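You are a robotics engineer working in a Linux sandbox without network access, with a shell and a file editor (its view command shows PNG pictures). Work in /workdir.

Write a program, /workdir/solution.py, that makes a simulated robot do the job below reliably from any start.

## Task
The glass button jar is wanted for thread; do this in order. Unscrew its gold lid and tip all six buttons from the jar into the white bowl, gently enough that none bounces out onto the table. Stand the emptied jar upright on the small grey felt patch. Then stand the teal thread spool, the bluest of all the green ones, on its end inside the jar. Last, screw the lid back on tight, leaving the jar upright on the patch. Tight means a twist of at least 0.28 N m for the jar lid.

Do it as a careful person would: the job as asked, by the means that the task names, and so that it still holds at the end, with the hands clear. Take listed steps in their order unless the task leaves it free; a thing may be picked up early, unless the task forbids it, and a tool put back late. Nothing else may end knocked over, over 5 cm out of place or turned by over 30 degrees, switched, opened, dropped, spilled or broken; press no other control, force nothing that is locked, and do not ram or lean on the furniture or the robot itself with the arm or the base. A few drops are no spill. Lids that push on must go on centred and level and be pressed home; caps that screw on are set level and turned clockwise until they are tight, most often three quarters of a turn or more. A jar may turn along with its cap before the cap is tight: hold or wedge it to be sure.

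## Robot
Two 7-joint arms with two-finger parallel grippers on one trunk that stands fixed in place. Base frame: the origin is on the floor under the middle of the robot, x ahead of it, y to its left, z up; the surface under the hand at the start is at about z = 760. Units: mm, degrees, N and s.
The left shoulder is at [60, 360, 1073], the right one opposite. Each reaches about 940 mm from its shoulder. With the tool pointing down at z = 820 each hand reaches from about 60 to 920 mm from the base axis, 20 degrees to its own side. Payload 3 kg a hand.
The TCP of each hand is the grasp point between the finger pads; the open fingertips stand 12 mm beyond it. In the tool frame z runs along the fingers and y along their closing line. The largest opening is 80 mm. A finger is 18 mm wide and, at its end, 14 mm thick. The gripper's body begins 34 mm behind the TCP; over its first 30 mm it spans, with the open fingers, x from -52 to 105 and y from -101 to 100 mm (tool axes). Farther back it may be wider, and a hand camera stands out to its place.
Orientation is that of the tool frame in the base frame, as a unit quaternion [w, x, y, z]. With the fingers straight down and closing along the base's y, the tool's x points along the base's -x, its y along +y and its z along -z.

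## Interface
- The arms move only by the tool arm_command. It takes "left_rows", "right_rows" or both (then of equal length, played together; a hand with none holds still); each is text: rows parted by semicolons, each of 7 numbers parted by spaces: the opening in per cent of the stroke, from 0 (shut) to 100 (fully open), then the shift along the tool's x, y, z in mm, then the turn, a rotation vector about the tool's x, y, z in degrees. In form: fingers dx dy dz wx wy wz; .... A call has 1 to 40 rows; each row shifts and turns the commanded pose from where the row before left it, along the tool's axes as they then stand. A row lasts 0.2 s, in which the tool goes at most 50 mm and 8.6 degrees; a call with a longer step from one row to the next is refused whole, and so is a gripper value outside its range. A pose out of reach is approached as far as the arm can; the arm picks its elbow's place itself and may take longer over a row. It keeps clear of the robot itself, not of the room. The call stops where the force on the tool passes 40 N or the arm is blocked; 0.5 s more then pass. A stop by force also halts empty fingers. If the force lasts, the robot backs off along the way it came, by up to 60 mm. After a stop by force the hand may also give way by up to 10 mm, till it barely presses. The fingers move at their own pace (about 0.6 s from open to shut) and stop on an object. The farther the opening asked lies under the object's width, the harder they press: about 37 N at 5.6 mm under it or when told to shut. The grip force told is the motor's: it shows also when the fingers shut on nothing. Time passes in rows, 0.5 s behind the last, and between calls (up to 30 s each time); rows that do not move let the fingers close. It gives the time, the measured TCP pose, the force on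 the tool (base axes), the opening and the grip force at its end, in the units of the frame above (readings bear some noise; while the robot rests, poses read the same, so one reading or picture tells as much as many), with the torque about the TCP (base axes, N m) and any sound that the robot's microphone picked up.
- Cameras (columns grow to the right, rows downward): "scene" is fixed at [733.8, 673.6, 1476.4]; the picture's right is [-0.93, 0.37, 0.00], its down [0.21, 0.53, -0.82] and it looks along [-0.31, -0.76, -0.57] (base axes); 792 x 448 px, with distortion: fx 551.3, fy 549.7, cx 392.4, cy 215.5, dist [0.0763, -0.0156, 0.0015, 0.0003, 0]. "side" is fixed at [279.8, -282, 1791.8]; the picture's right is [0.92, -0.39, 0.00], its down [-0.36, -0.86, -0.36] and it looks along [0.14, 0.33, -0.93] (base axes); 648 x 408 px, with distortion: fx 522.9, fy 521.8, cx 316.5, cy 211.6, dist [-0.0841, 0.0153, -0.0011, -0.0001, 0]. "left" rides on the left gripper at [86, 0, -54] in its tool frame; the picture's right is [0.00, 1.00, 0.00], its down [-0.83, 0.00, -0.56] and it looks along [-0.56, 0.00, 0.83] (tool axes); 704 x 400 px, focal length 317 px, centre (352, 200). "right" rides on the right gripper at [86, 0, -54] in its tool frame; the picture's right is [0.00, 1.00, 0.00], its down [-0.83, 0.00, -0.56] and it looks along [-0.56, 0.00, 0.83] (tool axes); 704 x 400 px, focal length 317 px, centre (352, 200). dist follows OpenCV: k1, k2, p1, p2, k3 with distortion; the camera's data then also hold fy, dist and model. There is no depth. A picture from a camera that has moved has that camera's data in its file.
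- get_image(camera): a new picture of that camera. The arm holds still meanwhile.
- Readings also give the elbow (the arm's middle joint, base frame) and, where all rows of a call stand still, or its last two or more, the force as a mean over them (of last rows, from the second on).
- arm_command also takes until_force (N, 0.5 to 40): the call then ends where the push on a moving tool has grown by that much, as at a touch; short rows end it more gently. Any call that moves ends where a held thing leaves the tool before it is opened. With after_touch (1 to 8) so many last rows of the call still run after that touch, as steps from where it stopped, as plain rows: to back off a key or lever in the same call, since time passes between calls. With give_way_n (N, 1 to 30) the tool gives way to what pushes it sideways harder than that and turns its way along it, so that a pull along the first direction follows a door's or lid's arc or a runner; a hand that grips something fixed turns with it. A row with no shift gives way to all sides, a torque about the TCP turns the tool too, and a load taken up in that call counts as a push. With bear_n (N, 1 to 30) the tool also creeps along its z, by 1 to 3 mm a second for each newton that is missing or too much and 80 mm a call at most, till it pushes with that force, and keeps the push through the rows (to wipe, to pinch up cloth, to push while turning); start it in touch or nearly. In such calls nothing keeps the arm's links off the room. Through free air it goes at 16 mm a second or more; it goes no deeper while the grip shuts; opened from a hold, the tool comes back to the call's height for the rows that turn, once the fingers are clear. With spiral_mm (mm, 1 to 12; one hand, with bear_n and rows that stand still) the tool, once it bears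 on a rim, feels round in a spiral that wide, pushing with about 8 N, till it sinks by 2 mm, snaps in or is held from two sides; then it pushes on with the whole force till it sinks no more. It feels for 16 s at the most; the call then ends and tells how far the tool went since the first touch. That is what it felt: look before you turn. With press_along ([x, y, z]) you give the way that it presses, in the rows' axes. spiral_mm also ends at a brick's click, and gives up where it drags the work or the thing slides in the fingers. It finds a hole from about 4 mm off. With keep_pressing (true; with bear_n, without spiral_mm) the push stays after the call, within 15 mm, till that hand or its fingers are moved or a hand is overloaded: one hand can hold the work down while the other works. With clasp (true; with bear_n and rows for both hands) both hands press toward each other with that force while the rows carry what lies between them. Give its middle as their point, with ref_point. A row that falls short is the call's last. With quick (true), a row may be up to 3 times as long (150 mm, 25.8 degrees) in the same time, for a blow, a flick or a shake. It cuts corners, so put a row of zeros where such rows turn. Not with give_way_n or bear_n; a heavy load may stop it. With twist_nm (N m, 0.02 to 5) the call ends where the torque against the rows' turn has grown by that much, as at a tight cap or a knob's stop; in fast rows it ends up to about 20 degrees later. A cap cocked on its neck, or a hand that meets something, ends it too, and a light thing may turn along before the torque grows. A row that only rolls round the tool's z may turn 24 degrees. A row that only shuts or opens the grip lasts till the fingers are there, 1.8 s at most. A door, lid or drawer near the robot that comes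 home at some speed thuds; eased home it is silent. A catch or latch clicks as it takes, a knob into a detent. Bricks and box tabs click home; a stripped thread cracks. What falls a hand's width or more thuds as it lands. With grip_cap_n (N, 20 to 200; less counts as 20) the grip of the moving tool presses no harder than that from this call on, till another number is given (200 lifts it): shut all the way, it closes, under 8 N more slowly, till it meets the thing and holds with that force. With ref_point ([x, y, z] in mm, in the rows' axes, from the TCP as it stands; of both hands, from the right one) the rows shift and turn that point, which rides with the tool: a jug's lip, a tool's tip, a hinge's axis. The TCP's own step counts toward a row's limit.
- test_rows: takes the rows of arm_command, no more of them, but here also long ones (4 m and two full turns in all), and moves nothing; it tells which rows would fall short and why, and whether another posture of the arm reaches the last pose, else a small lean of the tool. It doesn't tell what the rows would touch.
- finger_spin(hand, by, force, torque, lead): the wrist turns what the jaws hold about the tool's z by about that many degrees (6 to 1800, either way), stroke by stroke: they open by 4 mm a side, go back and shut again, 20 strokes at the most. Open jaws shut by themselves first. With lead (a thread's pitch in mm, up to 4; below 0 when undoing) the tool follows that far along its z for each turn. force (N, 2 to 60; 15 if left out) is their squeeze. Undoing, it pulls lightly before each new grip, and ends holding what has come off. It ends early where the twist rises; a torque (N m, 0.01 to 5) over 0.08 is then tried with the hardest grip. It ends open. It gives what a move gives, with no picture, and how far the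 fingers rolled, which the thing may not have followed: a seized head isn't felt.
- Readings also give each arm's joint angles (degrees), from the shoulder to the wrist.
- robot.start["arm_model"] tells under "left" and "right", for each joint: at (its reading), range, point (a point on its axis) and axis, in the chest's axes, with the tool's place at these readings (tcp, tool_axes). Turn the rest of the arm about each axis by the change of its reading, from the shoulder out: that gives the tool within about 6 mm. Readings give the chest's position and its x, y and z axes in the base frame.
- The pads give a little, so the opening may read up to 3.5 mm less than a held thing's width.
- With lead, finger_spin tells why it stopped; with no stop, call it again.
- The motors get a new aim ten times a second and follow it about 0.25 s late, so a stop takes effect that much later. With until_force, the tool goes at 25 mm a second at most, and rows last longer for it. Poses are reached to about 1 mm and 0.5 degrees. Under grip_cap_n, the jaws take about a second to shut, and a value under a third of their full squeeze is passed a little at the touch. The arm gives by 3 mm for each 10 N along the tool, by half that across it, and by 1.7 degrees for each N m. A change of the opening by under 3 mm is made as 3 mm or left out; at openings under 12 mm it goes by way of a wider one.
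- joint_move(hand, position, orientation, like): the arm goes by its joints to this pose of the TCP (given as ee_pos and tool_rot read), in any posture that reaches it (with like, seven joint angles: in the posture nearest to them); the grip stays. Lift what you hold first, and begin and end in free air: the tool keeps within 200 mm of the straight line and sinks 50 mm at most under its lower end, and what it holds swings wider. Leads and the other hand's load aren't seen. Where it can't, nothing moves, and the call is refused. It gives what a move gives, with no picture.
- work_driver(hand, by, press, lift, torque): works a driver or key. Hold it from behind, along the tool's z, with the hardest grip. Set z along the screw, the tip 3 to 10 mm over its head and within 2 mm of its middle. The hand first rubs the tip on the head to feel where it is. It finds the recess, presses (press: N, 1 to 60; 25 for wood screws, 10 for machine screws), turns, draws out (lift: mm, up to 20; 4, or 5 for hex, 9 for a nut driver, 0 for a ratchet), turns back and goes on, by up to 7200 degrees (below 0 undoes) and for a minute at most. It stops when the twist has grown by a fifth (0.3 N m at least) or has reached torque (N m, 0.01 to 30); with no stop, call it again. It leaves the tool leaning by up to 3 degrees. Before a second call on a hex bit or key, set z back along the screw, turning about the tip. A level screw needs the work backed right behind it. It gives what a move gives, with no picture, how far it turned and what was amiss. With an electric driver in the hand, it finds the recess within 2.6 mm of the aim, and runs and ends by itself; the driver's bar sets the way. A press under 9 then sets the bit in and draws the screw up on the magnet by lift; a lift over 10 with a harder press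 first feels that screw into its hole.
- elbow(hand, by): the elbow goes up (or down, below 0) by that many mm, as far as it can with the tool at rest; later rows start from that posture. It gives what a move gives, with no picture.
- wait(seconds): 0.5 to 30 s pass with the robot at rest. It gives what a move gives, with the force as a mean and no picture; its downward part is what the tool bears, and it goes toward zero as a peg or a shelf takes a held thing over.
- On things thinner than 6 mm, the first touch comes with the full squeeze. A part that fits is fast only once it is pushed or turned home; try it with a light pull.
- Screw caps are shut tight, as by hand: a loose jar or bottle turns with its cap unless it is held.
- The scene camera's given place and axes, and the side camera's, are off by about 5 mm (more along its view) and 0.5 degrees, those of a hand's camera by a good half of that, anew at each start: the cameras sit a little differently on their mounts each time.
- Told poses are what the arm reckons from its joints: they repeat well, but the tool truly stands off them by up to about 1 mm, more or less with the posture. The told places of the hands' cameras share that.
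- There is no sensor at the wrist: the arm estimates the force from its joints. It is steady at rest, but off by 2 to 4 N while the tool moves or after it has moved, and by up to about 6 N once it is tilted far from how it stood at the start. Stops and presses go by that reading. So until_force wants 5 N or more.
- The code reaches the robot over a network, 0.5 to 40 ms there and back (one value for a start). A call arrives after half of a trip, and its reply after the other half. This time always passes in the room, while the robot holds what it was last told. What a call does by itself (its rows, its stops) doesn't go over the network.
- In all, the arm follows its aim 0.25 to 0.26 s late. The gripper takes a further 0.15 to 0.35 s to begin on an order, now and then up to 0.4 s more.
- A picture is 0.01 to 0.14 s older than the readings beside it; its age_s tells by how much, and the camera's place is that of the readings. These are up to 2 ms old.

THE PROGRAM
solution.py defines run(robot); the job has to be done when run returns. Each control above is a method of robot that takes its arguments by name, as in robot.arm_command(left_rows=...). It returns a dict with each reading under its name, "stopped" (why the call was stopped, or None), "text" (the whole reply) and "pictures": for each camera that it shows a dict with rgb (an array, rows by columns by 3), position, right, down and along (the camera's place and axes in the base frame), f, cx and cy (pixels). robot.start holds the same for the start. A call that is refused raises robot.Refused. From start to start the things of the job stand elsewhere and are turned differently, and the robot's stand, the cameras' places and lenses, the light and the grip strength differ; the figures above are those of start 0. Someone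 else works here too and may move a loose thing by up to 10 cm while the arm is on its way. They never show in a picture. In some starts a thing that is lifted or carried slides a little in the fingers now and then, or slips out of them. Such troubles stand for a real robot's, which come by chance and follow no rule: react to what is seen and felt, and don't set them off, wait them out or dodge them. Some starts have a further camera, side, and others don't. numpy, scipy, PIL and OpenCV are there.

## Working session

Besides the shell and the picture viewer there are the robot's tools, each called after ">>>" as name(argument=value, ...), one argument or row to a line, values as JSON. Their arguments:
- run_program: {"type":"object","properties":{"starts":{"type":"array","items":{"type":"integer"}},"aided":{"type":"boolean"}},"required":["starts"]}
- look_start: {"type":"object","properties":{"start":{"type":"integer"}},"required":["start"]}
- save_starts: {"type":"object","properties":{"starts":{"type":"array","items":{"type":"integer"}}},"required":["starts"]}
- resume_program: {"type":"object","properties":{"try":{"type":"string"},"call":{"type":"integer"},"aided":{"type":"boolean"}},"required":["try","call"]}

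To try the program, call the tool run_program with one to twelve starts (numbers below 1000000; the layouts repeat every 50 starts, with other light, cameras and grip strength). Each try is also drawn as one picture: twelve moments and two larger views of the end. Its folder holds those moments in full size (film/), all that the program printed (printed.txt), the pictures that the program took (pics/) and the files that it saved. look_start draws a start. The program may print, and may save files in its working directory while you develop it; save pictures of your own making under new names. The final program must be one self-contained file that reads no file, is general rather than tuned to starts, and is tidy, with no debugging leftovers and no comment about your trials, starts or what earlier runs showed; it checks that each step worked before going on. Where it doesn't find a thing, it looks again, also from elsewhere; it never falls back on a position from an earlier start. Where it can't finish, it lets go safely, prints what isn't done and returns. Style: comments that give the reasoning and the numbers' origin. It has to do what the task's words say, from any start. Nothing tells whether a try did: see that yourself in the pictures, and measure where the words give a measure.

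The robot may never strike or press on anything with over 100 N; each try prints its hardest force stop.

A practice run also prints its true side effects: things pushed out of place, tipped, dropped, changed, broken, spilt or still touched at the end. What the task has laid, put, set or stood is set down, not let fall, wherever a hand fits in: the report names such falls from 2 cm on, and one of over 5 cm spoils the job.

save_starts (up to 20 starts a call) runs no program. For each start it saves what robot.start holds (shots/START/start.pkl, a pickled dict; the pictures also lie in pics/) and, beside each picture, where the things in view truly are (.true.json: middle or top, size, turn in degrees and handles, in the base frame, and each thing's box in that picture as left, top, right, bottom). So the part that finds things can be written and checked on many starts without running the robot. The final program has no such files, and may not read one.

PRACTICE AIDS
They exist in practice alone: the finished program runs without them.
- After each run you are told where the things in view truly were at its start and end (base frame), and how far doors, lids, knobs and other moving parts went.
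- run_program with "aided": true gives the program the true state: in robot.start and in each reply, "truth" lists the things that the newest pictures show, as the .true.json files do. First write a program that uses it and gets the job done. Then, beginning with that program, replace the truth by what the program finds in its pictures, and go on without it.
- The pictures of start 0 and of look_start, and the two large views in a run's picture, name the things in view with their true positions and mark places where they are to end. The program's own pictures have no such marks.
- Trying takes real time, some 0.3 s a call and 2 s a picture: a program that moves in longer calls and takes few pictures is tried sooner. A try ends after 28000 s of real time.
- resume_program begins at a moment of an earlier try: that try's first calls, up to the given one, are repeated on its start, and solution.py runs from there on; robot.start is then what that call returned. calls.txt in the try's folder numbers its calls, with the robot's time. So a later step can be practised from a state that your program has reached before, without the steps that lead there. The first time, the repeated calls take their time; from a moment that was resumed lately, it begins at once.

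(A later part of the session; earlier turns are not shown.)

```bash
cd /workdir && cat src/c_hand.py src/d_shot.py
```

```text
# ---------------------------------------------------------------- one hand

RANDOM = np.random.default_rng(0)   # proposes detours


def closeness(gap, margin):
    """Cost of coming nearer than margin: 0 outside it and 1 at contact."""
    return (1 - gap / margin).clip(0, 2.5) ** 2


class Hand:
    """Plans and makes the moves of one arm, and takes its pictures."""

    def __init__(self, robot, side, readings, world):
        self.robot, self.side, self.readings, self.world = robot, side, readings, world
        self.arm = Arm(robot.start, side)
        self.other = None
        out = np.sign(self.arm.shoulder[1])   # out of the way is high up and outside the shoulder
        self.rest_pose = pose((300, 500 * out, 1150), tool(20 * out, -25))
        self.cargo = None          # name of what is held,
        self.width = 0.0           # its width between the fingers,
        self.held = np.eye(4)      # its pose in the tool frame
        self.load = NO_LOAD        # and the balls that cover it
        self.grip = 100.0
        self.aim = self.pose   # rows count from the commanded pose, so it is tracked here
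        self.mount = np.linalg.inv(self.pose) @ told_pose(robot.start["pictures"][side])
        self.correction = None   # the camera's true place in its told frame, once measured
        self.gains = None        # its white balance

    def read(self, name):
        return np.array(self.readings[f"{self.side}_{name}"], float)

    @property
    def pose(self):
        return pose(self.read("ee_pos"), Rotation.from_quat(np.roll(self.read("tool_rot"), -1)).as_matrix())

    @property
    def q(self):
        return np.radians(self.read("joint angles"))

    def holds(self, width):
        """Whether the shut fingers rest on something this wide; pads give by up to 3.5 mm."""
        return width - 5 < self.read("opening") < width + 2.5

    @property
    def loaded(self):
        """Whether the cargo is still between the fingers, if only by its neck or its edge."""
        return self.cargo is not None and self.read("opening") > self.width / 2

    # ---- planning

    def strain(self, way, skip=(), other_q=None, paired=False, load=None):
        """Cost of each of n sequences of postures; infinite where one collides or meets a limit.

        With paired, the two grippers may come close: the caller has laid them out to fit.
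        """
        centres, radii = self.arm.balls(way, self.load if load is None else load)
        link = np.append(LINK, np.full(len(radii) - len(LINK), 7))
        things, height = self.world.things_gap(centres, skip), centres[..., 2] - TABLE
        things[..., BULK] -= 6           # the corners of the gripper's body stand out of its balls
        height[..., len(LINK):] += 5     # a load may rest on the table
        gap = np.minimum(things, height)
        gap[..., link == 0] = np.inf
        others, other_radii = self.other.arm.balls(self.other.q if other_q is None else other_q,
                                                   self.other.load)
        between = (cdist(centres.reshape(-1, 3), others) - other_radii).reshape(gap.shape + (-1,))
        if paired:
            between[..., link == 7, np.argmax(LINK == 7):] = np.inf
        # joint_move refuses to bring the two forearms nearer than about 70 mm.
        forearms = between[..., (link > 2) & (link < 7), :][..., np.flatnonzero((LINK > 2) & (LINK < 7))].min((1, 2, 3))
        # The robot keeps its arms clear of its own body; 20 mm more stay out of that rule's way.
        own = np.linalg.norm(centres[..., link >= 6, None, :] - centres[..., None, link <= 3, :], axis=-1)
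        gap[..., link >= 6] = np.minimum(gap[..., link >= 6], (own - radii[link <= 3]).min(-1) - 20)
        gap = np.minimum(gap, between.min(-1) - 5).min(1) - radii
        # The clutter map overstates what is there, so it makes a way dear but not impossible. Only
        # the fingers and small loads, which the caller places with more care, come close to it cheaply.
        clutter = self.world.clutter_gap(centres).min(1) - radii
        bulky = np.append(BULK, np.arange(len(LINK), len(link)) if self.cargo == "jar" else BULK[:0])
        bulk = np.minimum(clutter, things.min(1) - radii - 4)[:, bulky]
        clutter = clutter[:, link > 1]
        room = self.arm.room(way).min(1)
        cost = (4 * closeness(room, 25) + 12 * closeness(forearms - 60, 45) + 0.5 * closeness(gap, 40).sum(1)
                + 0.7 * closeness(clutter, 30).sum(1) + 5 * closeness(bulk, 12).max(1) + (way[..., 2] ** 2).max(1))
        return np.where((room > 3) & (gap.min(1) > 0), cost, np.inf)

    def rank(self, paths, from_here=False, bias=None, **context):
        """The tool paths that the arm can follow, best first, as (cost, index, postures).

        Each starts in the posture that suits it best, or with from_here in the present one.
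        """
        paths = [densify([self.pose] * from_here + list(path), 45, 12) for path in paths]
        length = max(map(len, paths), default=0)
        starts = [self.q[None] if from_here else self.arm.postures(path[0]) for path in paths]
        owner = np.repeat(np.arange(len(paths)), [len(s) for s in starts])
        if not len(owner):
            return []
        padded = np.array([path + path[-1:] * (length - len(path)) for path in paths])
        way, miss = self.arm.track(np.concatenate(starts), padded[owner])
        way, owner = way[miss < 8], owner[miss < 8]
        if not len(owner):
            return []
        judged = way[:, 1:] if from_here else way
        cost = np.concatenate([self.strain(part, **context)
                               for part in np.array_split(judged, 1 + judged[..., 0].size // 2000)])
        cost += 0.15 * abs(way[:, 0] - self.q).sum(1) + 0.1 * abs(np.diff(way, axis=1)).sum((1, 2))
        if bias is not None:
            cost += np.array(bias)[owner]
        best = {}
        for i in np.argsort(cost):
            if np.isfinite(cost[i]):
                best.setdefault(owner[i], (cost[i], owner[i], way[i]))
        return list(best.values())

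    def route(self, goal):
        """Postures that lead to goal in straight joint moves: directly, by one detour, or none."""
        def legs(vias, n):
            part = np.linspace(0, 1, n + 1)[1:, None]
            vias = vias[:, None]
            way = np.concatenate([self.q + part * (vias - self.q), vias + part * (goal - vias)], 1)
            return way[:, cramped * n // 3:]

        # An arm that stands too near a limit or a thing is let off for the first stretch.
        cramped = int(np.isinf(self.strain(self.q[None, None])[0]))
        middle = (self.q + goal) / 2
        n = int(np.degrees(abs(goal - self.q).max()) / 4) + 4
        ends = self.strain(np.array([[self.q, goal]]))[0]
        direct = self.strain(legs(middle[None], n))[0]
        if direct < min(ends, 10) + 1:
            return [goal]
        for spread in (0.35, 0.7, 1.1):
            vias = middle + spread * RANDOM.normal(size=(50, 7))
            vias[::2, 1] -= spread   # a shoulder drawn back lifts the whole arm
            vias = vias.clip(self.arm.low + 0.15, self.arm.high - 0.15)
            cost = np.concatenate([self.strain(legs(part, n + 10)) for part in np.array_split(vias, 5)])
            cost += 0.15 * (abs(vias - self.q) + abs(goal - vias) - abs(goal - self.q)).sum(1)
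            if cost.min() < direct:
                return [vias[cost.argmin()], goal]
            if np.isfinite(direct):
                return [goal]
        return []

    # ---- moving

    def note(self, reply):
        self.readings.update(reply)
        if "left the tool" in (reply["stopped"] or ""):   # only once the fingers rest does their opening tell
            self.readings.update(self.robot.wait(seconds=1))
        if reply["stopped"]:   # a stop makes the measured poses of both hands the commanded ones
            self.aim, self.other.aim = self.pose, self.other.pose
        return reply["stopped"]

    def try_travel(self, goal, T):
        """Go through free air to T in the posture goal, in hops short enough to keep to the route.

        Tells whether the arm got there.
        """
        hops = []
        for via in self.route(goal):
            last = hops[-1] if hops else self.q
            hops += list(np.linspace(last, via, int(np.degrees(abs(via - last).max()) / 50) + 2)[1:])
        missed = True
        for q in hops:
            before = self.q, self.pose
            # After a hop that the robot refused, the next one cuts a corner that has to be checked.
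            if missed and q is not hops[0] and np.isinf(self.strain(np.linspace(self.q, q, 20)[None, 1:])[0]):
                break
            try:
                stopped, missed = self.hop(q, T if q is hops[-1] else self.arm.tcp(q)), False
            except self.robot.Refused:
                stopped, missed = None, True
            if stopped:
                if "force" in stopped:   # something unseen is there: back off, and go round it from now on
                    self.world.add_clutter(self.arm.balls(self.q)[0][LINK >= 6])
                    self.hop(*before)
                raise Trouble(f"the {self.side} arm was stopped: {stopped}")
        # joint_move keeps the two hands farther apart than they need be; rows can go the last bit.
        if missed and abs(goal - self.q).max() < 1 and self.rank([[T]], from_here=True) and self.can_follow([T]):
            self.go(T, step=20)
            return True
        return not missed

    def hop(self, q, T):
        stopped = self.note(self.robot.joint_move(
            hand=self.side, position=T[:3, 3].tolist(), like=np.degrees(q).tolist(),
            orientation=np.roll(Rotation.from_matrix(T[:3, :3]).as_quat(), 1).tolist()))
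        self.aim = self.pose
        return stopped

    def reach(self, paths, **context):
        """Go to the start of the best of these tool paths, and tell which one it is."""
        for _, index, way in self.rank(paths, **context)[:6]:
            if self.try_travel(way[0], paths[index][0]):
                return index
        raise Trouble(f"the {self.side} arm cannot get there")

    def rows(self, poses):
        steps = [np.linalg.inv(a) @ b for a, b in zip(poses, poses[1:])]
        return "; ".join(" ".join(f"{x:.3f}" for x in (
            self.grip, *s[:3, 3], *Rotation.from_matrix(s[:3, :3]).as_rotvec(degrees=True))) for s in steps)

    def can_follow(self, path):
        """The robot's own verdict on a path; it picks the elbow's place, so it has the last word."""
        poses = densify([self.aim, *path], 60, 15)
        poses = [poses[i] for i in np.unique(np.linspace(0, len(poses) - 1, 41).round().astype(int))]
        return "fall short" not in self.robot.test_rows(**{f"{self.side}_rows": self.rows(poses)})["text"]

    def follow(self, path, step=30.0, twist=7.0, **options):
        """Run rows from the commanded pose through the path. Gives the reason of a stop, if any."""
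        poses = densify([self.aim, *path], step, twist)
        for first in range(0, len(poses) - 1, 40):
            part = poses[first:first + 41]
            reply = self.robot.arm_command(**{f"{self.side}_rows": self.rows(part)}, **options)
            self.aim = part[-1]
            if self.note(reply):
                return reply["stopped"]
            if "out of reach" in reply["text"]:
                self.aim = self.pose
                if np.linalg.norm(self.aim[:3, 3] - part[-1][:3, 3]) > 4:
                    raise Trouble(f"the {self.side} arm fell short")
        return None

    def go(self, *path, **options):
        """Rows in free air. They count from the measured pose, which cancels the arm's own error."""
        self.aim = self.pose
        stopped = self.follow(path, **options)
        if stopped:
            raise Trouble(f"the {self.side} hand was stopped: {stopped}")

    def shift(self, by, **options):
        self.go(moved(self.pose, by), **options)

    def feel(self, T, step=2.0, force=6.0):
        """Go slowly to T and tell whether something was touched first.

        The force reading wanders by 2 to 4 N in motion, so a touch needs more than that.
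        """
        self.aim = self.pose
        return bool(self.follow([T], step=step, until_force=force))

    def fingers(self, opening):
        """Open to so many mm, or shut with 0."""
        self.grip = 100 * opening / 80
        if opening:
            self.cargo, self.load = None, NO_LOAD
        self.follow([self.aim])

    def shut_on(self, width):
        """Shut the fingers on a thing this wide, in their smallest steps of 3 mm.

        At their own pace they would jolt it if it is off centre, enough to topple a spool in the jar.
        """
        openings = [*np.arange(self.read("opening") - 3.1, width - 3, -3.1), 0]
        rows = "; ".join(f"{100 * opening / 80:.2f} 0 0 0 0 0 0" for opening in openings)
        self.grip = 0.0
        self.note(self.robot.arm_command(**{f"{self.side}_rows": rows}))

    # ---- seeing

    def shoot(self):
        reply = self.robot.get_image(camera=self.side)
        self.readings.update({k: v for k, v in reply.items() if k != "pictures"})
        picture = reply["pictures"][self.side]
        if self.gains is None:   # the first picture is one of the open table
            self.gains = table_tint(picture)
        shot = Shot(picture, np.eye(4) if self.correction is None else self.correction, self.gains)
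        shot.hide_gripper(self.pose, self.read("opening"), 4 if self.correction is None else 2)
        return shot

    def hide_load(self, shot):
        if self.cargo:
            corners = np.vstack([self.load[:, :3] + self.load[:, 3:] * d for d in (X, Y, Z, -X, -Y, -Z)])
            shot.shown[shot.cover(corners @ self.pose[:3, :3].T + self.pose[:3, 3])] = 0

    def view(self, target, distance, heading, slant):
        """Tool pose from which the camera sees target, slant degrees off the vertical.

        The target lies 8 degrees above the picture's middle, away from the fingers.
        """
        sight = turn(Z, heading) @ turn(Y, -slant) @ -Z
        R = tool(heading, slant + 8 - angle_between(self.mount[:3, 2], Z))
        return pose(target - distance * sight - R @ self.mount[:3, 3], R)

    def look(self, target, distance, slants=(0, 15, -15, 30, -30), headings=range(0, 360, 30), avoid=()):
        """Take a picture of target from the handiest of these directions.

        The other arm should not stand in the line of sight, nor the camera at a place in avoid.
        """
        views = [self.view(target, distance, h, s) for h in headings for s in slants]
        places = np.array([(T @ self.mount)[:3, 3] for T in views])
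        others, radii = self.other.arm.balls(self.other.q, self.other.load)
        gaps = np.array([(cdist(np.linspace(p, target, 10), others) - radii).min() for p in places])
        repeats = sum(closeness(np.linalg.norm(places - p, axis=1), distance / 2) for p in avoid)
        self.reach([[T] for T in views], bias=8 * closeness(gaps, 70) + 8 * repeats)
        shot = self.shoot()
        shot.hide_gripper(self.other.pose, self.other.read("opening"), 4)
        self.other.hide_load(shot)
        return shot


# ---------------------------------------------------------------- pictures

def told_pose(picture):
    return pose(picture["position"], np.transpose([picture[k] for k in ("right", "down", "along")]))


def blur(image, sigma):
    return cv2.GaussianBlur(image, (0, 0), sigma)


def sample(image, uv):
    """Image values at pixel places; pixel (0, 0) has its middle at (0.5, 0.5)."""
    flat = (uv.reshape(-1, uv.shape[-2], 2) - 0.5).astype(np.float32)
    values = cv2.remap(image, flat, None, cv2.INTER_LINEAR, borderMode=cv2.BORDER_REPLICATE)
    return values.reshape(uv.shape[:-1] + image.shape[2:])


def table_tint(picture):
    """Channel gains that make the table grey; it fills the brighter half of a view from above."""
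    rgb = blur(picture["rgb"].astype(np.float32), 2).reshape(-1, 3)
    level = rgb.mean(1)
    colour = np.median(rgb[(level > np.median(level[rgb.max(1) < 245])) & (rgb.max(1) < 245)], 0)
    return (colour.mean() / colour).astype(np.float32)


class Shot:
    """One picture with its camera's place, white-balanced, and with hidden parts marked."""

    def __init__(self, picture, correction, gains):
        self.told = told_pose(picture)
        self.frame = self.told @ correction
        self.focal = np.array([picture["f"], picture.get("fy", picture["f"])], float)
        self.centre = np.array([picture["cx"], picture["cy"]], float)
        rgb = np.ascontiguousarray(picture["rgb"])
        if picture.get("dist") is not None:
            K = np.vstack([np.column_stack([np.diag(self.focal), self.centre]), Z])
            rgb = cv2.undistort(rgb, K, np.array(picture["dist"], float))
        # Balancing must not tint what is burnt out, so all channels are cut at the same level.
        self.rgb = np.minimum(rgb * gains, 255 * gains.min()).astype(np.float32)
        self.shown = np.zeros(rgb.shape[:2], np.float32)
        self.shown[2:-2, 2:-2] = 1

    @property
    def place(self):
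        return self.frame[:3, 3]

    def project(self, points):
        local = (points - self.place) @ self.frame[:3, :3]
        return self.centre + self.focal * local[..., :2] / np.maximum(local[..., 2:], 1)

    def hit(self, uv, z):
        """Where the lines of sight through these pixels meet the level z."""
        flat = (np.asarray(uv) - self.centre) / self.focal
        sight = np.concatenate([flat, np.ones_like(flat[..., :1])], -1) @ self.frame[:3, :3].T
        return self.place + sight * (z - self.place[2]) / np.minimum(sight[..., 2:], -1e-3)

    def cover(self, points):
        """Mask of the pixels inside the outline of a convex solid."""
        mask = np.zeros(self.shown.shape, np.uint8)
        if ((points - self.place) @ self.frame[:3, 2]).min() > 5:
            cv2.fillConvexPoly(mask, cv2.convexHull(self.project(points).astype(np.int32)), 1)
        return mask > 0

    def hide_gripper(self, T, opening, margin):
        """Mark what a gripper at T hides: pads, slanting shanks and body, grown by margin mm."""
        m, inner = margin, opening / 2
        solids = [[(x, side * y, z) for x in (-9 - m, 9 + m) for y, z in section]
                  for side in (-1, 1) for section in (
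                      [(y, z) for y in (inner - m, inner + 14 + m) for z in (12 + m, -8 - m)],
                      [(inner + 4 - m, -8), (inner + 16 + m, -4), (inner + 14 - m, -36), (inner + 38 + m, -36)])]
        solids.append([(x, y, z) for x in (-20, 20) for y in (-100, 100) for z in (-34, -110)])
        for solid in solids:
            self.shown[self.cover(np.array(solid) @ T[:3, :3].T + T[:3, 3])] = 0

    def plan(self, image, z, centre, reach, scale):
        """The image as seen straight from above at level z: values, where they are valid, places."""
        steps = np.arange(-reach, reach + scale, scale)
        points = np.dstack([*np.meshgrid(centre[0] + steps, centre[1] + steps, indexing="ij"),
                            np.full((len(steps),) * 2, z)])
        uv = self.project(points)
        return sample(image, uv), sample(self.shown, uv) > 0.99, points

    def tones(self, sigma):
        """Log brightness, and how yellow and how green each pixel is, free of the exposure."""
        r, g, b = np.log(blur(self.rgb, sigma) + 8).transpose(2, 0, 1)
        return (r + g + b) / 3, (r + g) / 2 - b, g - r
```

```bash
cd /workdir && cat src/e_see.py
```

```text
# ---------------------------------------------------------------- finding things

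def ramp(value, zero, one):
    return ((value - zero) / (one - zero)).clip(0, 1)


def goldness(shot):
    """The gold measures 0.4 to 0.8 in yellow, the jar's cream label and the floor under 0.25."""
    _, yellow, green = shot.tones(0.8)
    return ramp(yellow, 0.15, 0.45) * ramp(green, -0.42, -0.28) * ramp(green, 0.2, 0.08)


def thin_gold(shot, place):
    """Goldness of what is as thin as the neck's ring at that place. The lid may lie right behind it."""
    gold = goldness(shot)
    size = int(9 * shot.focal[0] / np.linalg.norm(place - shot.place))
    return gold - ndimage.grey_opening(gold, (size, size))


def greens(shot, sigma):
    """How surely a pixel is green thread, and how blue that green is (0 none, 1 cyan)."""
    r, g, b = blur(shot.rgb, sigma).transpose(2, 0, 1)
    green = ramp(np.log((g + 8) / (r + 8)), 0.15, 0.5) * (g > 0.95 * b)
    return green, (b - r) / np.maximum(g - r, 6)


def tealness(shot, divide):
    """How surely a pixel is green thread with a blueness over divide."""
    return greens(shot, 0.8)[0] * ramp(greens(shot, 1.5)[1], divide - 0.1, divide + 0.05)


def circle(radius, z=0.0):
    a = np.linspace(0, 2 * np.pi, 60, endpoint=False)
    return np.column_stack([radius * np.cos(a), radius * np.sin(a), np.full(60, z)])


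# Points whose hull is each thing's outline, in its own frame. The lid's origin is the middle of its
# top, the jar's that of its base, the spool's its centre with z along the core.
LID_SHAPE = np.vstack([circle(LID_R), circle(LID_R, -LID_H)])
CAPPED_SHAPE = np.vstack([circle(LID_R), circle(LID_R - 0.5, RING_H - LID_TOP)])
RING_SHAPE = circle(RING_R, RING_H)
JAR_SHAPE = np.vstack([circle(JAR_R + 1), circle(JAR_R + 1, 70), circle(LID_R + 1, LID_TOP + 1)])
SPOOL_SHAPE = np.vstack([circle(SPOOL_R - inset, end * (SPOOL_L / 2 - short))   # edges rounded by 5 mm
                         for end in (-1, 1) for inset, short in ((0, 5), (1.5, 1.5), (5, 0))])


def outline(shot, points):
    """Sides of the convex outline of points in the picture: starts, vectors, outward normals."""
    uv = shot.project(points)
    corners = uv[cv2.convexHull(uv.astype(np.float32), returnPoints=False)[:, 0]]
    sides = np.roll(corners, -1, 0) - corners
    return corners, sides, unit(sides[:, ::-1] * (1, -1))


def fit_outline(views, shape, T, slack, search, ridge=False, axes=np.eye(3)):
    """Move a shape from the pose T until its outline lies on the edge of a score image.

    views are (shot, score) pairs, with the score high inside the thing, or along a thin ridge.
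    slack is how far each of the shifts along, and turns about, the axes may be expected to go.
    search is how many mm off the outline may be. Gives the pose and the share of the visible
    outline that was found.
    """
    def placed(x):
        x = x * slack
        return pose(T[:3, 3] + axes @ x[:3], turn(axes @ x[3:], 1) @ T[:3, :3])

    def offsets(x):
        points = shape @ placed(x)[:3, :3].T + placed(x)[:3, 3]
        parts = []
        for (shot, _), edge in zip(views, edges):
            corners, _, normals = outline(shot, points)
            parts.append((edge @ normals.T - (corners * normals).sum(1)).max(1))
        return np.concatenate(parts)

    def misfit(x):
        # Edges far off the outline belong to something else and count less and less. Neighbouring
        # edge points err together, so all of them count as about a dozen good to a pixel.
        d = offsets(x) / spread
        return np.append(0.3 * spread * np.sign(d) * np.sqrt(np.log1p(d * d)), x)

    slack, x = np.array(slack, float), np.zeros(6)
    for width in (search, search, search / 2, search / 4, 0):
        edges, tried = [], 0
        for shot, score in views:
            corners, sides, normals = outline(shot, shape @ placed(x)[:3, :3].T + placed(x)[:3, 3])
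            ends = np.cumsum(np.linalg.norm(sides, axis=1))
            along = (np.arange(150) + 0.5) * ends[-1] / 150
            i = np.searchsorted(ends, along)
            spots = corners[i] + sides[i] - unit(sides[i]) * (ends[i] - along)[:, None]
            per_mm = shot.focal[0] / max((placed(x)[:3, :3] @ shape.mean(0) + placed(x)[:3, 3] - shot.place)
                                         @ shot.frame[:3, 2], 30)
            reach = 4 + width * per_mm
            t = np.arange(-reach, reach + 0.1, 0.25)
            profiles = sample(score, spots[:, None] + t[:, None] * normals[i][:, None])
            if ridge:   # matched to the ring's 3 mm wire
                response = ndimage.gaussian_filter1d(profiles, 4 * max(per_mm, 1), axis=1)
            else:       # a full step comes out near 1
                response = -16 * ndimage.gaussian_filter1d(profiles, 4, axis=1, order=1)
            best = (response * np.exp(-0.5 * (t / reach) ** 2)).argmax(1)
            edge = spots + t[best, None] * normals[i]
            shown = sample(shot.shown, np.stack([spots, edge])).min(0) > 0.99
            found = shown & (response[np.arange(150), best] > 0.15) & (abs(t[best]) < reach - 0.5)
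            edges.append(edge[found])
            tried += shown.sum()
        if sum(map(len, edges)) < 20:
            return T, 0.0
        spread = max(1.0, reach / 5)
        x = least_squares(misfit, x, max_nfev=15).x
    return placed(x), (abs(offsets(x)) < max(1.5, 0.7 * per_mm)).sum() / max(tried, 50)


def correlate(image, kernel):
    return cv2.filter2D(image.astype(np.float32), -1, kernel.astype(np.float32), borderType=cv2.BORDER_CONSTANT)


def stencil(reach, scale):
    steps = scale * np.arange(-int(reach / scale), int(reach / scale) + 1)
    return np.meshgrid(steps, steps, indexing="ij")


def mean_under(values, valid, kernel, least=0.6):
    """Mean of the valid values under a kernel; where less than least of it is seen, it fades."""
    return correlate(values * valid, kernel) / np.maximum(correlate(valid, kernel), least * kernel.sum())


def peak(score, points):
    i = np.unravel_index(score.argmax(), score.shape)
    return points[i], score[i]


ON_TABLE = (5, 5, 0.01, 0.01, 0.01, 0.01)   # slack of a thing that stands at a known height
ANY_HEIGHT = (5, 5, 10, 0.01, 0.01, 0.01)
ANY_WAY = (5, 5, 5, 8, 8, 8)


def find_lid(shot, z, near, reach, shape=LID_SHAPE, slack=ON_TABLE):
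    """Pose of a gold lid whose top is at about the level z, or None."""
    gold = goldness(shot)
    values, valid, points = shot.plan(gold, z, near, reach + 40, 2.0)
    radius = np.hypot(*stencil(40, 2.0))
    score = mean_under(values, valid, radius < LID_R - 2) - mean_under(values, valid, abs(radius - LID_R - 8) < 4)
    for _ in range(3):
        centre, match = peak(score, points)
        if match < 0.35:
            break
        T, share = fit_outline([(shot, gold)], shape, pose(centre), slack, 10)
        if share > 0.6:
            return T
        score[apart(points, centre) < 40] = 0
    return None


def open_side_up(shot, top):
    """Whether a slanting view looks into the lid. Over its flat top the yellow varies by 0.2 at the
    most, and across the hollow with its deep gold wall by 0.55 or more."""
    values, valid, points = shot.plan(shot.tones(1.0)[1], top[2], top, LID_R, 1.0)
    return np.ptp(np.percentile(values[valid & (apart(points, top) < LID_R - 5)], (5, 95))) > 0.37


def find_ring(shot, base, near, reach, slack=ON_TABLE):
    """Pose of the open jar, standing at the level base, from the gold ring on its neck; or None."""
    gold = thin_gold(shot, at_height(near, base + RING_H))
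    values, valid, points = shot.plan(gold, base + RING_H, near, reach + 40, 1.5)
    off = np.hypot(*stencil(36, 1.5)) - RING_R
    wire, within, without = (mean_under(values, valid, abs(off - d) < 2) for d in (0, -7, 7))
    centre, match = peak(wire - np.maximum(within, without), points)
    T, share = fit_outline([(shot, gold)], RING_SHAPE, pose(at_height(centre, base)), slack, 6, ridge=True)
    return T if match > 0.1 and share > 0.55 else None


def find_held_ring(shot, hand, jar):
    """Pose of the open jar in the fingers of a hand, near the pose jar; or None.

    The pads let it slide along the tool's x and z and swing about its y, and in no other way.
    """
    axes, ring = hand[:3, :3], jar @ pose(RING_H * Z)
    gold = thin_gold(shot, ring[:3, 3])
    x, z = stencil(30, 2.0)
    middles = ring[:3, 3] + np.outer(x, axes[:, 0]) + np.outer(z, axes[:, 2])
    best = (-1, ring)
    for angle in range(-32, 33, 4):
        R = turn(axes[:, 1], angle) @ ring[:3, :3]
        uv = shot.project(middles[:, None] + circle(RING_R) @ R.T)
        seen = sample(shot.shown, uv)
        middle, match = peak((sample(gold, uv) * seen).sum(1) / np.maximum(seen.sum(1), 45), middles)
        best = max(best, (match, pose(middle, R)), key=lambda b: b[0])
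    T, share = fit_outline([(shot, gold)], circle(RING_R), best[1], (4, 1, 4, 1, 8, 1), 4, True, axes)
    return T @ pose(-RING_H * Z) if share > 0.6 else None


def slopes(shot, z, near, reach, scale):
    """Plan view of the sharp edges (gradient per mm), of brightness and of colourfulness.

    Shadows have soft borders, and taking out the blurred gradient drops them.
    """
    light, yellow, green = shot.tones(0.7)
    values, valid, points = shot.plan(np.dstack([light, np.hypot(yellow, green)]), z, near, reach, scale)
    light, colour = values.transpose(2, 0, 1)
    dx, dy = np.gradient(blur(light, 0.8) - blur(light, 3), scale)
    return dx, dy, light, blur(colour, 2), ndimage.binary_erosion(valid, iterations=2), points


def find_bowl(shot, near, reach, least=0.7):
    """Pose of the bowl's foot, or None, and its match.

    White on white, it shows by its rim, of which the share least has to be in view.
    """
    dx, dy, light, colour, valid, points = slopes(shot, TABLE + BOWL_H, near, reach + 70, 1.5)
    if not valid.any():
        return None, 0.0
    weight = valid * (dx * dx + dy * dy) / (dx * dx + dy * dy + 0.003 ** 2)
    x, y = stencil(66, 1.5)
    radius = np.hypot(x, y)
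    rim = abs(radius - BOWL_R + 1) < 2.5
    # Even multiples of the angle let dark-to-light and light-to-dark edges count alike, and three
    # of them make the match sharp in direction: a rim scores over 0.44, other things up to 0.3.
    score = sum(correlate(weight * wave(k * np.arctan2(dy, dx)), rim * wave(k * np.arctan2(y, x)))
                for k in (2, 4, 6) for wave in (np.cos, np.sin)) / 3
    score /= np.maximum(correlate(valid, rim), least * rim.sum())
    white = (colour < 0.15) & (light > np.percentile(light[valid], 75) - 0.9)
    score *= ramp(mean_under(white, valid, abs(radius - 50) < 8, 0.8 * least), 0.3, 0.7)
    centre, match = peak(score * (points[..., 0] > GRID_ORIGIN[0] + 60) * (apart(points, near) < reach + 10), points)
    # With so little room to stray in, a close search can trust a weaker match.
    return pose(at_height(centre, TABLE)) if match > (0.36 if reach > 30 else 0.25) else None, match


def find_felt(shot, near, reach, jar=None, was=None):
    """Pose of the felt's top, or None, and its match.

    It is a plain and colourless rectangle, darker than the table by 0.4 to 1 in log brightness.
    Most of its border has to be in view, unless the jar is close enough to hide it. One corner alone
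    fits two ways, so a match counts for less the more it differs from the felt's last pose, was.
    """
    dx, dy, light, colour, valid, points = slopes(shot, TABLE + FELT_H, near, reach + 70, 2.0)
    if not valid.any():
        return None, 0.0
    least = 0.7 if jar is None else np.interp(apart(points, jar), (40, 130, 180), (0.3, 0.4, 0.7))
    size = np.sqrt(dx * dx + dy * dy + 0.015 ** 2)
    dx, dy = dx / size * valid, dy / size * valid
    grey = (colour < 0.2) * (size < 0.03) * (abs(light - np.percentile(light[valid], 75) + 0.8) < 0.55)
    x, y = stencil(68, 2.0)
    best = (0, 0, None)
    for heading in range(0, 180, 4):
        u, v = toward(heading)[:2], toward(heading + 90)[:2]
        a, b = x * u[0] + y * u[1], x * v[0] + y * v[1]
        over_a, over_b = abs(a) - FELT_SIZE[0] / 2, abs(b) - FELT_SIZE[1] / 2
        border = abs(np.maximum(over_a, over_b)) < 2
        normal = np.where((over_a > over_b)[..., None], np.sign(a)[..., None] * u, np.sign(b)[..., None] * v)
        score = ((correlate(dx, border * normal[..., 0]) + correlate(dy, border * normal[..., 1]))
                 / np.maximum(correlate(valid, border), least * border.sum()))
        inside = abs(np.maximum(over_a, over_b) + 9) < 4
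        score *= mean_under(grey, valid, inside, least - 0.25)
        belief = score if was is None else (score * np.interp(apart(points, was[:3, 3]), (8, 20), (1, 0.85))
                                            * (1 if abs(toward(heading) @ was[:3, 0]) > 0.9 else 0.65))
        match, weight = peak(belief, score)
        best = max(best, (weight, match, pose(peak(belief, points)[0], turn(Z, heading))), key=lambda b: b[0])
    _, match, T = best
    return T if match > (0.55 if reach > 150 else 0.5) else None, match


def buttons_in(shot, jar):
    """Whether anything shows on the floor of the jar, seen from straight above.

    Buttons that slid back mostly stand on edge along the wall, so the level of their middles counts.
    Even so, 15 square mm of each stand out: by 0.13 in log brightness if it is black or white, else
    by 0.1 in yellowness. The felt under the bare glass stays below 0.11 and 0.03.
    """
    values, _, points = shot.plan(np.dstack(shot.tones(0.7)[:2]), jar[2] + JAR_FLOOR + 11, jar, 32, 0.5)
    floor = (apart(points, jar) < 27.5).astype(np.float32)[..., None]
    around = blur(values * floor, 6) / np.maximum(blur(floor, 6), 1e-3)[..., None]
    marked = abs(blur(floor * (values - around), 1.4)) > (0.115, 0.06)
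    return marked.sum((0, 1)).max() * 0.5 ** 2 > 15


def dark_spots(shot, near, reach):
    """Places, on a 2 mm grid, where something small and dark lies on white, as most of the buttons do."""
    values, valid, points = shot.plan(np.log(blur(shot.rgb, 1.0).min(2) + 8), TABLE + 6, near, reach, 2.0)
    dark = ndimage.grey_closing(values, (25, 25)) - values > 0.5
    return points[ndimage.binary_opening(dark & valid, iterations=2)]


def bluest_green(shot, near, reach):
    """The bluest patch of green thread as wide as a spool: its middle, its blueness, and the next one's."""
    green, blue = greens(shot, 1.0)
    values, valid, points = shot.plan(np.dstack([green, green * blue]), TABLE + 25, near, reach + 15, 2.0)
    patch = np.hypot(*stencil(12, 2.0)) < 12
    share, blueness = (mean_under(v, valid, patch) for v in values.transpose(2, 0, 1))
    solid = mean_under(ndimage.binary_fill_holes(values[..., 0] > 0.5), valid, patch)   # the core leaves a hole
    score = blueness / np.maximum(share, 0.5) * (solid > 0.85)
    centre, best = peak(score, points)
    return centre, best, score[apart(points, centre) > SPOOL_L].max()


def teal_among_greens(views):
    """Place of the bluest green spool, and the blueness that divides it from the other greens.

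    The light's colour shifts them all, so the divide is set halfway between the bluest and the
    next, and 0.03 lower for the arm's shadow. Gives None if no spool stands out.
    """
    finds = [bluest_green(shot, middle, 650) for shot, middle in views]
    place, best, _ = max(finds, key=lambda find: find[1])
    halfway = [(first + second) / 2 for p, first, second in finds if apart(p, place) < SPOOL_L and first > second > 0]
    return (place, np.median(halfway) - 0.03) if halfway and best > 0.5 else (None, 0.55)


def find_spool(shot, near, reach, divide):
    """Pose of the teal spool, lying or standing on the table, or None."""
    centre, blueness, _ = bluest_green(shot, near, reach)
    if blueness < divide:
        return None
    teal = tealness(shot, divide)
    values, _, points = shot.plan(teal, TABLE + SPOOL_R, centre, 60, 1.0)
    labels, _ = ndimage.label(ndimage.binary_opening(ndimage.binary_fill_holes(values > 0.5), iterations=4))
    patch = points[labels == max(labels[55:66, 55:66].max(), 1)]
    if len(patch) < 500:
        return None
    middle, lengthwise = patch.mean(0), np.linalg.eigh(np.cov(patch.T))[1][:, 2]
    lying = fit_outline([(shot, teal)], SPOOL_SHAPE, pose(middle, swing(Z, lengthwise)), ON_TABLE[:5] + (15,), 6)
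    middle = shot.hit(shot.project(middle), TABLE + (SPOOL_L + STUB) / 2)   # it may stand on its core or its thread
    standing = fit_outline([(shot, teal)], SPOOL_SHAPE, pose(middle), ON_TABLE, 6)
    T, share = max(lying, standing, key=lambda fit: fit[1])
    return T if share > 0.45 else None


def spool_lean(shot, jar):
    """How far the core is off the middle of the thread, seen from straight above; None if the jar
    holds no spool. Resting on the thread's edge, 16 degrees over, the spool shows 4 mm or more."""
    values, _, points = shot.plan(greens(shot, 0.8)[0], jar[2] + JAR_FLOOR + STUB + SPOOL_L, jar, JAR_R, 0.5)
    whole = ndimage.binary_fill_holes(values > 0.5)
    core = ndimage.binary_opening(whole & (values <= 0.5), iterations=5)
    if whole.sum() * 0.5 ** 2 < 0.6 * np.pi * SPOOL_R ** 2:
        return None
    return apart(points[core].mean(0), points[whole].mean(0)) if core.any() else SPOOL_R


def spool_stirred(before, after, jar):
    """Area in mm2 that thread has won or lost between two pictures of the open jar from one place.

    Shifts of up to 3 mm are left out: the fingers may move the whole jar that far as they shut.
    To topple, the spool has to pass 11 degrees, which moves its top by 11 mm and gives about 100 mm2.
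    """
    level = jar[2] + JAR_FLOOR + STUB + SPOOL_L
    plans = [shot.plan(greens(shot, 0.8)[0], level, jar, JAR_R, 0.5) for shot in (before, after)]
    inside = plans[0][1] & plans[1][1] & (apart(plans[0][2], jar) < JAR_R - 3)
    return 0.5 ** 2 * sum((inside & (one > 0.5) & (ndimage.distance_transform_edt(two < 0.25, 0.5) > 3)).sum()
                          for (one, _, _), (two, _, _) in (plans, plans[::-1]))


def bare_table(shot):
    """Mask of the table's bare top: the largest smooth and colourless stretch of the picture."""
    light, yellow, green = shot.tones(1.2)
    rough = np.hypot(*np.gradient(light)) > 0.022
    level = np.percentile(light[shot.shown > 0], 75)
    plain = ~rough & (np.hypot(yellow, green) < 0.16) & (light > level - 1.0) & (shot.shown > 0)
    # Specks are grain or stains; opening then cuts the leaks through faint outlines.
    labels, _ = ndimage.label(~plain, np.ones((3, 3)))
    plain |= np.bincount(labels.ravel())[labels] < 25
    labels, _ = ndimage.label(ndimage.binary_opening(plain, np.hypot(*stencil(4, 1)) < 4.5))
    sizes = np.bincount(labels.ravel())
    sizes[0] = 0
    return labels == sizes.argmax()


def stereo_points(first, second):
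    """Points that stand above the table, from two shots of which second is taken further right."""
    uv = np.dstack(np.indices(first.shown.shape)[::-1]) + 0.5
    ground = first.hit(uv, TABLE)
    # Laid over each other at the table's level, the shots differ only by the parallax of height.
    there = second.project(ground)
    pair = [np.log(rgb + 8) for rgb in (first.rgb, sample(second.rgb, there))]
    pair = [(128 + 70 * (blur(p, 0.8) - np.median(p))).clip(0, 255).astype(np.uint8) for p in pair]
    matcher = cv2.StereoSGBM_create(minDisparity=-4, numDisparities=96, blockSize=7, P1=1200, P2=6000,
                                    uniquenessRatio=15, speckleWindowSize=200, speckleRange=1)
    parallax = matcher.compute(*(np.pad(p, ((0, 0), (96, 4), (0, 0)), "edge") for p in pair))[:, 96:-4] / 16
    good = ((parallax > 0) & (first.shown > 0) & ~bare_table(first)
            & (sample(second.shown, there - np.dstack([parallax, 0 * parallax])) > 0.99))
    sight = ground[good] - first.place
    base = np.linalg.norm(second.place - first.place)
    return first.place + sight / (1 + parallax[good] * (sight @ first.frame[:3, 2]) / (first.focal[0] * base))[:, None]


def clutter_map(pairs):
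    """Height of whatever stands on each cell of the map, and the cells seen to be bare."""
    points = np.vstack([stereo_points(*pair) for pair in pairs])
    bare, black = np.zeros((2, *GRID_SHAPE), bool)
    for shot in (shot for pair in pairs for shot in pair):
        table, cells = bare_table(shot).astype(np.float32), shot.project(grid_points())
        light, _, green = shot.tones(2)
        bare |= sample(table, cells) > 0.99
        black |= sample(shot.shown * (light < np.median(light[table > 0]) - 1.1) * (abs(green) < 0.2), cells) > 0.99
        # A point through which some camera sees bare table is a false match.
        uv = shot.project(points).astype(int).clip(0, np.array(table.shape[::-1]) - 1)
        points = points[table[uv[:, 1], uv[:, 0]] == 0]
    cells = np.rint((points[:, :2] - GRID_ORIGIN) / CELL).astype(int)
    inside = ((cells >= 0) & (cells < GRID_SHAPE)).all(1)
    heights = np.zeros(GRID_SHAPE)
    np.maximum.at(heights, tuple(cells[inside].T), points[inside, 2] - TABLE)
    heights = ndimage.median_filter(heights, 3)
    # Bare table also shows under what juts out from a tall thing, such as a lever. The ends of such
    # thin parts are seen poorly, so all that is tall is grown by 20 mm.
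    tall = heights > 200
    tall &= ndimage.binary_propagation(tall & ~bare, mask=ndimage.binary_dilation(tall, iterations=6))
    grown = ndimage.maximum_filter((heights + 20) * tall, footprint=np.hypot(*stencil(20, CELL)) <= 20)
    # Black things show too little texture to be matched, so a large one counts as high as a held jar's grip.
    least = np.where(ndimage.binary_opening(black & ~bare, np.ones((7, 7))), 55, 15)
    return np.maximum(np.maximum(heights, least) * ~bare, grown), bare


def obstacles_round(shot, spool):
    """Places at half a spool's height, near the teal one, where there is something else."""
    green = greens(shot, 1.0)[0] > 0.5
    itself = ndimage.binary_dilation(shot.cover(SPOOL_SHAPE @ spool[:3, :3].T + spool[:3, 3]), iterations=3)
    # Contact shadows and cores border on the thread; they are not things of their own.
    other = ~bare_table(shot) & ~ndimage.binary_dilation(green, iterations=22)
    taken = ndimage.binary_opening((green & ~itself) | other, iterations=2)
    values, valid, points = shot.plan(taken.astype(np.float32), spool[2, 3], spool[:3, 3], 90, 1.5)
    return points[(values > 0.5) & valid]


def camera_correction(sightings):
    """The camera's true place in its told frame, from (told frame, pose) sightings of the lid.

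    The lid stands still at a known height, so all that differs between the sightings is the
    camera's doing. The priors are the 3 mm and 0.3 degrees that the cameras are said to be off.
    Also gives the worst misfit in mm.
    """
    seen = [(told, np.linalg.inv(told) @ T[:, 3]) for told, T in sightings]

    def misfit(x):
        correction = pose(x[:3], turn(x[3:6], 1))
        tops = np.array([(told @ correction @ local)[:3] for told, local in seen])
        return np.concatenate([(tops - at_height(x[6:], TABLE + LID_TOP)).ravel() / 0.5, x[:3] / 3, x[3:6] / 0.3])

    fit = least_squares(misfit, np.append(np.zeros(6), sightings[0][1][:2, 3]))
    return pose(fit.x[:3], turn(fit.x[3:6], 1)), 0.5 * abs(fit.fun[:-6]).max()
```

```bash
cd /workdir && cat dev/dbg.py dev/x_drop.py; cat dev/drop.txt; ls runs | tail -8; ./mk d
```

```text
# ======== development wrapper (not part of the final program)
import pickle, time, functools, traceback, sys, os
np.set_printoptions(precision=1, suppress=True, linewidth=200)
_real_run = run; J0 = Job
RESUME = None
EXTRA = None
def run(robot):
    logf = open('log.txt', 'w'); posef = open('poses.txt', 'w'); S = dict(n=0, calls=0, depth=0, t=0.0, truth={}, job=None, stack=[])
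    def log(*a):
        print('%4d %6.1f' % (S['calls'], S['t']), '  ' * S['depth'] + ' '.join(str(x) for x in a), file=logf, flush=True)
    globals()['LOG'] = log; globals()['DBG'] = S
    def take_truth(r):
        for t in r.get('truth') or []:
            if t['name'] == 'thread spool' and t['size'][0] != 35 or t['name'] == 'felt patch' and t['size'][:2] != [73, 103]: continue
            S['truth'][t['name']] = t
    take_truth(robot.start)
    class P:
        Refused = robot.Refused
        start = robot.start
        def __getattr__(s, k):
            f = getattr(robot, k)
            def g(**kw):
                S['calls'] += 1
                if k == 'joint_move' and S['job'] is not None:
                    h = getattr(S['job'], kw['hand']); qs = np.linspace(h.q, np.radians(kw['like']), 12)
                    a, ra = h.arm.balls(qs); b, rb = h.other.arm.balls(h.other.q)
                    G = np.linalg.norm(a[:, :, None] - b, axis=-1) - ra[:, None] - rb
                    i = np.unravel_index(G.argmin(), G.shape); S['jm'] = 'gap %.0f (start %.0f end %.0f) links %d %d' % (G.min(), G[0].min(), G[-1].min(), LINK[i[1]], LINK[i[2]])
                    jm = (kw['hand'], h.q, np.radians(kw['like']), h.other.q)
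                    S.setdefault('jms', []).append([jm, False]); pickle.dump(S['jms'], open('jms.pk', 'wb'))
                try: r = f(**kw)
                except robot.Refused as e:
                    S['calls'] -= 1; log('REFUSED', k, str(e)[:200], S.get('jm'))
                    if k == 'joint_move' and S.get('jms'): S['jms'].pop(); pickle.dump(S['jms'], open('jms.pk', 'wb'))
                    raise
                S['t'] = r.get('t', S['t']); S['last'] = r
                if 'left_ee_pos' in r and k != 'test_rows': print(S['calls'], k[:5], *[f"{h[0].upper()} {r[h + '_ee_pos']} o{r[h + '_opening']} F{r[h + '_force']} M{r[h + '_moment']} q{[round(x) for x in r[h + '_joint angles']]}".replace(', ', ',') for h in ('left', 'right')], file=posef, flush=True)
                if k == 'get_image': take_truth(r)
                if k == 'test_rows':
                    if 'fall short' in r['text']: log('test_rows:', r['text'][:160].replace('\n', ' '))
                elif r.get('stopped'): log('STOP', k, str(r['stopped'])[:150], 'F', r['left_force'], r['right_force'])
                for line in r['text'].split('\n'):
                    if k != 'test_rows' and any(w in line for w in ('sound', 'heard', 'out of reach', 'thud', 'click')): log('TEXT', line[:160])
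                return r
            return g
    def short(v):
        if isinstance(v, np.ndarray):
            if v.shape == (4, 4): return 'T%s z%s' % (v[:3, 3], (v[:3, 2] * 100).round().astype(int))
            return str(v) if v.size < 8 else 'arr'
        if isinstance(v, Hand): return v.side
        if isinstance(v, (float, np.floating)): return '%.2f' % v
        if isinstance(v, (list, tuple)): return '[%d]' % len(v) if len(v) > 3 else '(' + ','.join(short(x) for x in v) + ')'
        if isinstance(v, (int, str, bool, np.integer, np.bool_)) or v is None: return str(v)
        return '.'
    def err(name, p):
        t = S['truth'].get(name)
        return '' if t is None or p is None else 'err %s' % (np.array(p[:2]) - t['centre'][:2])
    def trace(owner, name, brief=False):
        f = getattr(owner, name) if not isinstance(owner, dict) else owner[name]
        @functools.wraps(f)
        def g(*a, **k):
            if owner is J0: S['job'] = a[0]
            who = (a[0].side + '.') if owner is Hand else ''
            args = ' '.join(short(x) for x in a[1:])
            if not brief: log(who + name, args); S['depth'] += 1; S['stack'].append(name)
            if owner is J0 and not S['stack'][:-1] and name != 'let_go' and not brief:
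                j = a[0]; rb = j.left.robot; j.left.robot = j.right.robot = None; sh = j.__dict__.pop('shot', None)
                pics = j.left.readings.pop('pictures', None)
                try: pickle.dump(state_of(j), open('state_%d_%s.st' % (S['calls'], name), 'wb'))
                finally: j.left.robot = j.right.robot = rb; j.shot = sh
            t0 = time.process_time()
            try: r = f(*a, **k)
            except Trouble as e:
                log('!!', name, e); raise
            finally:
                if not brief: S['depth'] -= 1; S['stack'].pop()
            dt = time.process_time() - t0
            extra = ''
            if name in ('see_jar', 'see_bowl', 'see_felt', 'see_lid', 'see_spool'):
                j = a[0]; key = name[4:]; p = getattr(j, key); p = p[:3, 3] if p.ndim == 2 else p
                extra = '%s %s' % (p, err(dict(jar='button jar', bowl='damping bowl', felt='felt patch', lid='jar lid', spool='thread spool')[key], p))
            if name == 'calibrate': extra = short(a[1].correction)
            if name == 'fingers': extra = 'opening %.1f' % a[0].read('opening')
            if name == 'feel': extra = short(a[0].pose)
            if brief or r is not None or extra: log((who + name + ' ' + args) if brief else '<' + name, '->', short(r), extra, 'cpu %.1f' % dt if dt > 1 and brief else '')
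            return r
        if isinstance(owner, dict): owner[name] = g
        else: setattr(owner, name, g)
    def state_of(j):
        d = {k: tuple(v._replace(holder=None)) if isinstance(v, Hold) else v for k, v in j.__dict__.items() if k not in ('left', 'right', 'world', 'robot', 'worker', 'holder')}
        hands = {h.side: {k: v for k, v in h.__dict__.items() if k not in ('robot', 'other', 'world', 'readings', 'arm')} for h in (j.left, j.right)}
        return d, hands, j.world.__dict__, dict(arm_model=robot.start.get('arm_model'), **{'chest position': robot.start.get('chest position')})
    for name, f in list(Job.__dict__.items()):
        if callable(f) and name not in QUIET and not name.startswith('__'): trace(Job, name, name in BRIEF)
    for name in ('rank', 'fingers', 'feel', 'try_travel'): trace(Hand, name, True)
    for name in GLOBALS:
        if name in globals(): trace(globals(), name, True)
    shoot = Hand.shoot
    def shoot2(h):
        s = shoot(h); r = S['last']; p = dict(r['pictures'][h.side])
        p.update(truth=r.get('truth'), tcp=h.pose, other=h.other.pose, other_opening=float(h.other.read('opening')), gains=h.gains, corr=np.eye(4) if h.correction is None else h.correction, opening=float(h.read('opening')), margin=4 if h.correction is None else 2, held=h.held, other_held=h.other.held)
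        name = '%03d_%s_%s.pkl' % (S['calls'], [x for x in S['stack'] if x not in ('locate',)][-1] if S['stack'] else 'x', h.side)
        pickle.dump(p, open(name, 'wb')); log('shot', name); return s
    Hand.shoot = shoot2
    proxy = P()
    try:
        if RESUME:
            d, hands, world, start = pickle.load(open(RESUME[0], 'rb'))
            S['calls'] = int(os.path.basename(RESUME[0]).split('_')[1])
            first = pickle.load(open('/workdir/dev/pics0.pkl', 'rb'))
            P.start = dict(robot.start, **{k: v for k, v in start.items() if v is not None}, pictures=first)
            robot.start.update({k: v for k, v in start.items() if v is not None})
            job = Job(proxy); job.__dict__.update(d); job.world.__dict__.update(world); job.hold = job.hold and Hold(*job.hold)
            for h in (job.left, job.right): h.__dict__.update(hands[h.side])
            if EXTRA: return EXTRA(job, proxy)
            work(job, proxy, RESUME[1])
        else: _real_run(proxy)
    except Exception:
        print(traceback.format_exc()[-900:]); log(traceback.format_exc())
QUIET = ('attempt', 'persist', 'on_felt', 'set_jar', 'set_lid', 'set_spool', 'set_bowl', 'level_paths', 'over_mouth', 'into_mouth', 'free_spots', 'jar_in', 'locate')
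BRIEF = ('spool_grips',)
GLOBALS = ('find_lid', 'find_ring', 'find_bowl', 'find_felt', 'find_spool', 'camera_correction', 'bluest_green', 'fit_outline', 'spool_stirred')
def work(job, robot, first):
    global Job
    keep = Job
    class Skip:
        def __init__(s, r): s.on = False
        def __getattr__(s, k):
            f = getattr(job, k)
            def g():
                if k == first: s.on = True
                if s.on: return f()
            return g if k in ('survey', 'open_jar', 'pour', 'check_empty', 'jar_to_felt', 'spool_to_jar', 'close_jar', 'leave_jar') else f
    Job = Skip
    _real_run(robot)
DROP=int(open('/workdir/dev/drop.txt').read().split()[0]); MODE=open('/workdir/dev/drop.txt').read().split()[1]
def EXTRA(job, robot):
    # let the jar go once at a given tilt, as a slip would
    follow, N = Hand.follow, [0]
    def follow2(h, path, **k):
        if N[0] == 0 and h.cargo == 'jar' and len(path) > 1:
            tilts = [angle_between((T @ h.held)[:3, 2], Z) for T in path]
            if max(tilts) >= DROP:
                N[0] = 1; i = next(i for i, t in enumerate(tilts) if t >= DROP - 1)
                follow(h, path[:i + 1], **k); h.grip = 85.0; follow(h, [h.aim]); h.grip = 0.0; follow(h, [h.aim])
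                h.readings.update(robot.wait(seconds=1))
                return 'the held thing left the tool (test)'
        return follow(h, path, **k)
    Hand.follow = follow2
    def show():
        for t in robot.get_image(camera='scene').get('truth') or []:
            if t['name'] in ('button jar', 'damping bowl'): print('  ', t['name'], t['centre'], t['tilt'])
    if MODE == 'look':
        job.attempt('pour', job.pour); show(); job.let_go(); show()
        places = []
        for slants in ((0,), (25, -25), (25, -25), (25, -25)):
            places.append(job.worker.look(job.jar + 30 * Z, 280, slants, avoid=places).place)
    else:
        job.persist('pour', job.pour); job.persist('check', job.check_empty); show(); print(job.flaws)
130 look
082_start333
082_start337
082_start348
082_start390
083_start311
084_start308
085_start311
086_start209
2466 solution.py
```

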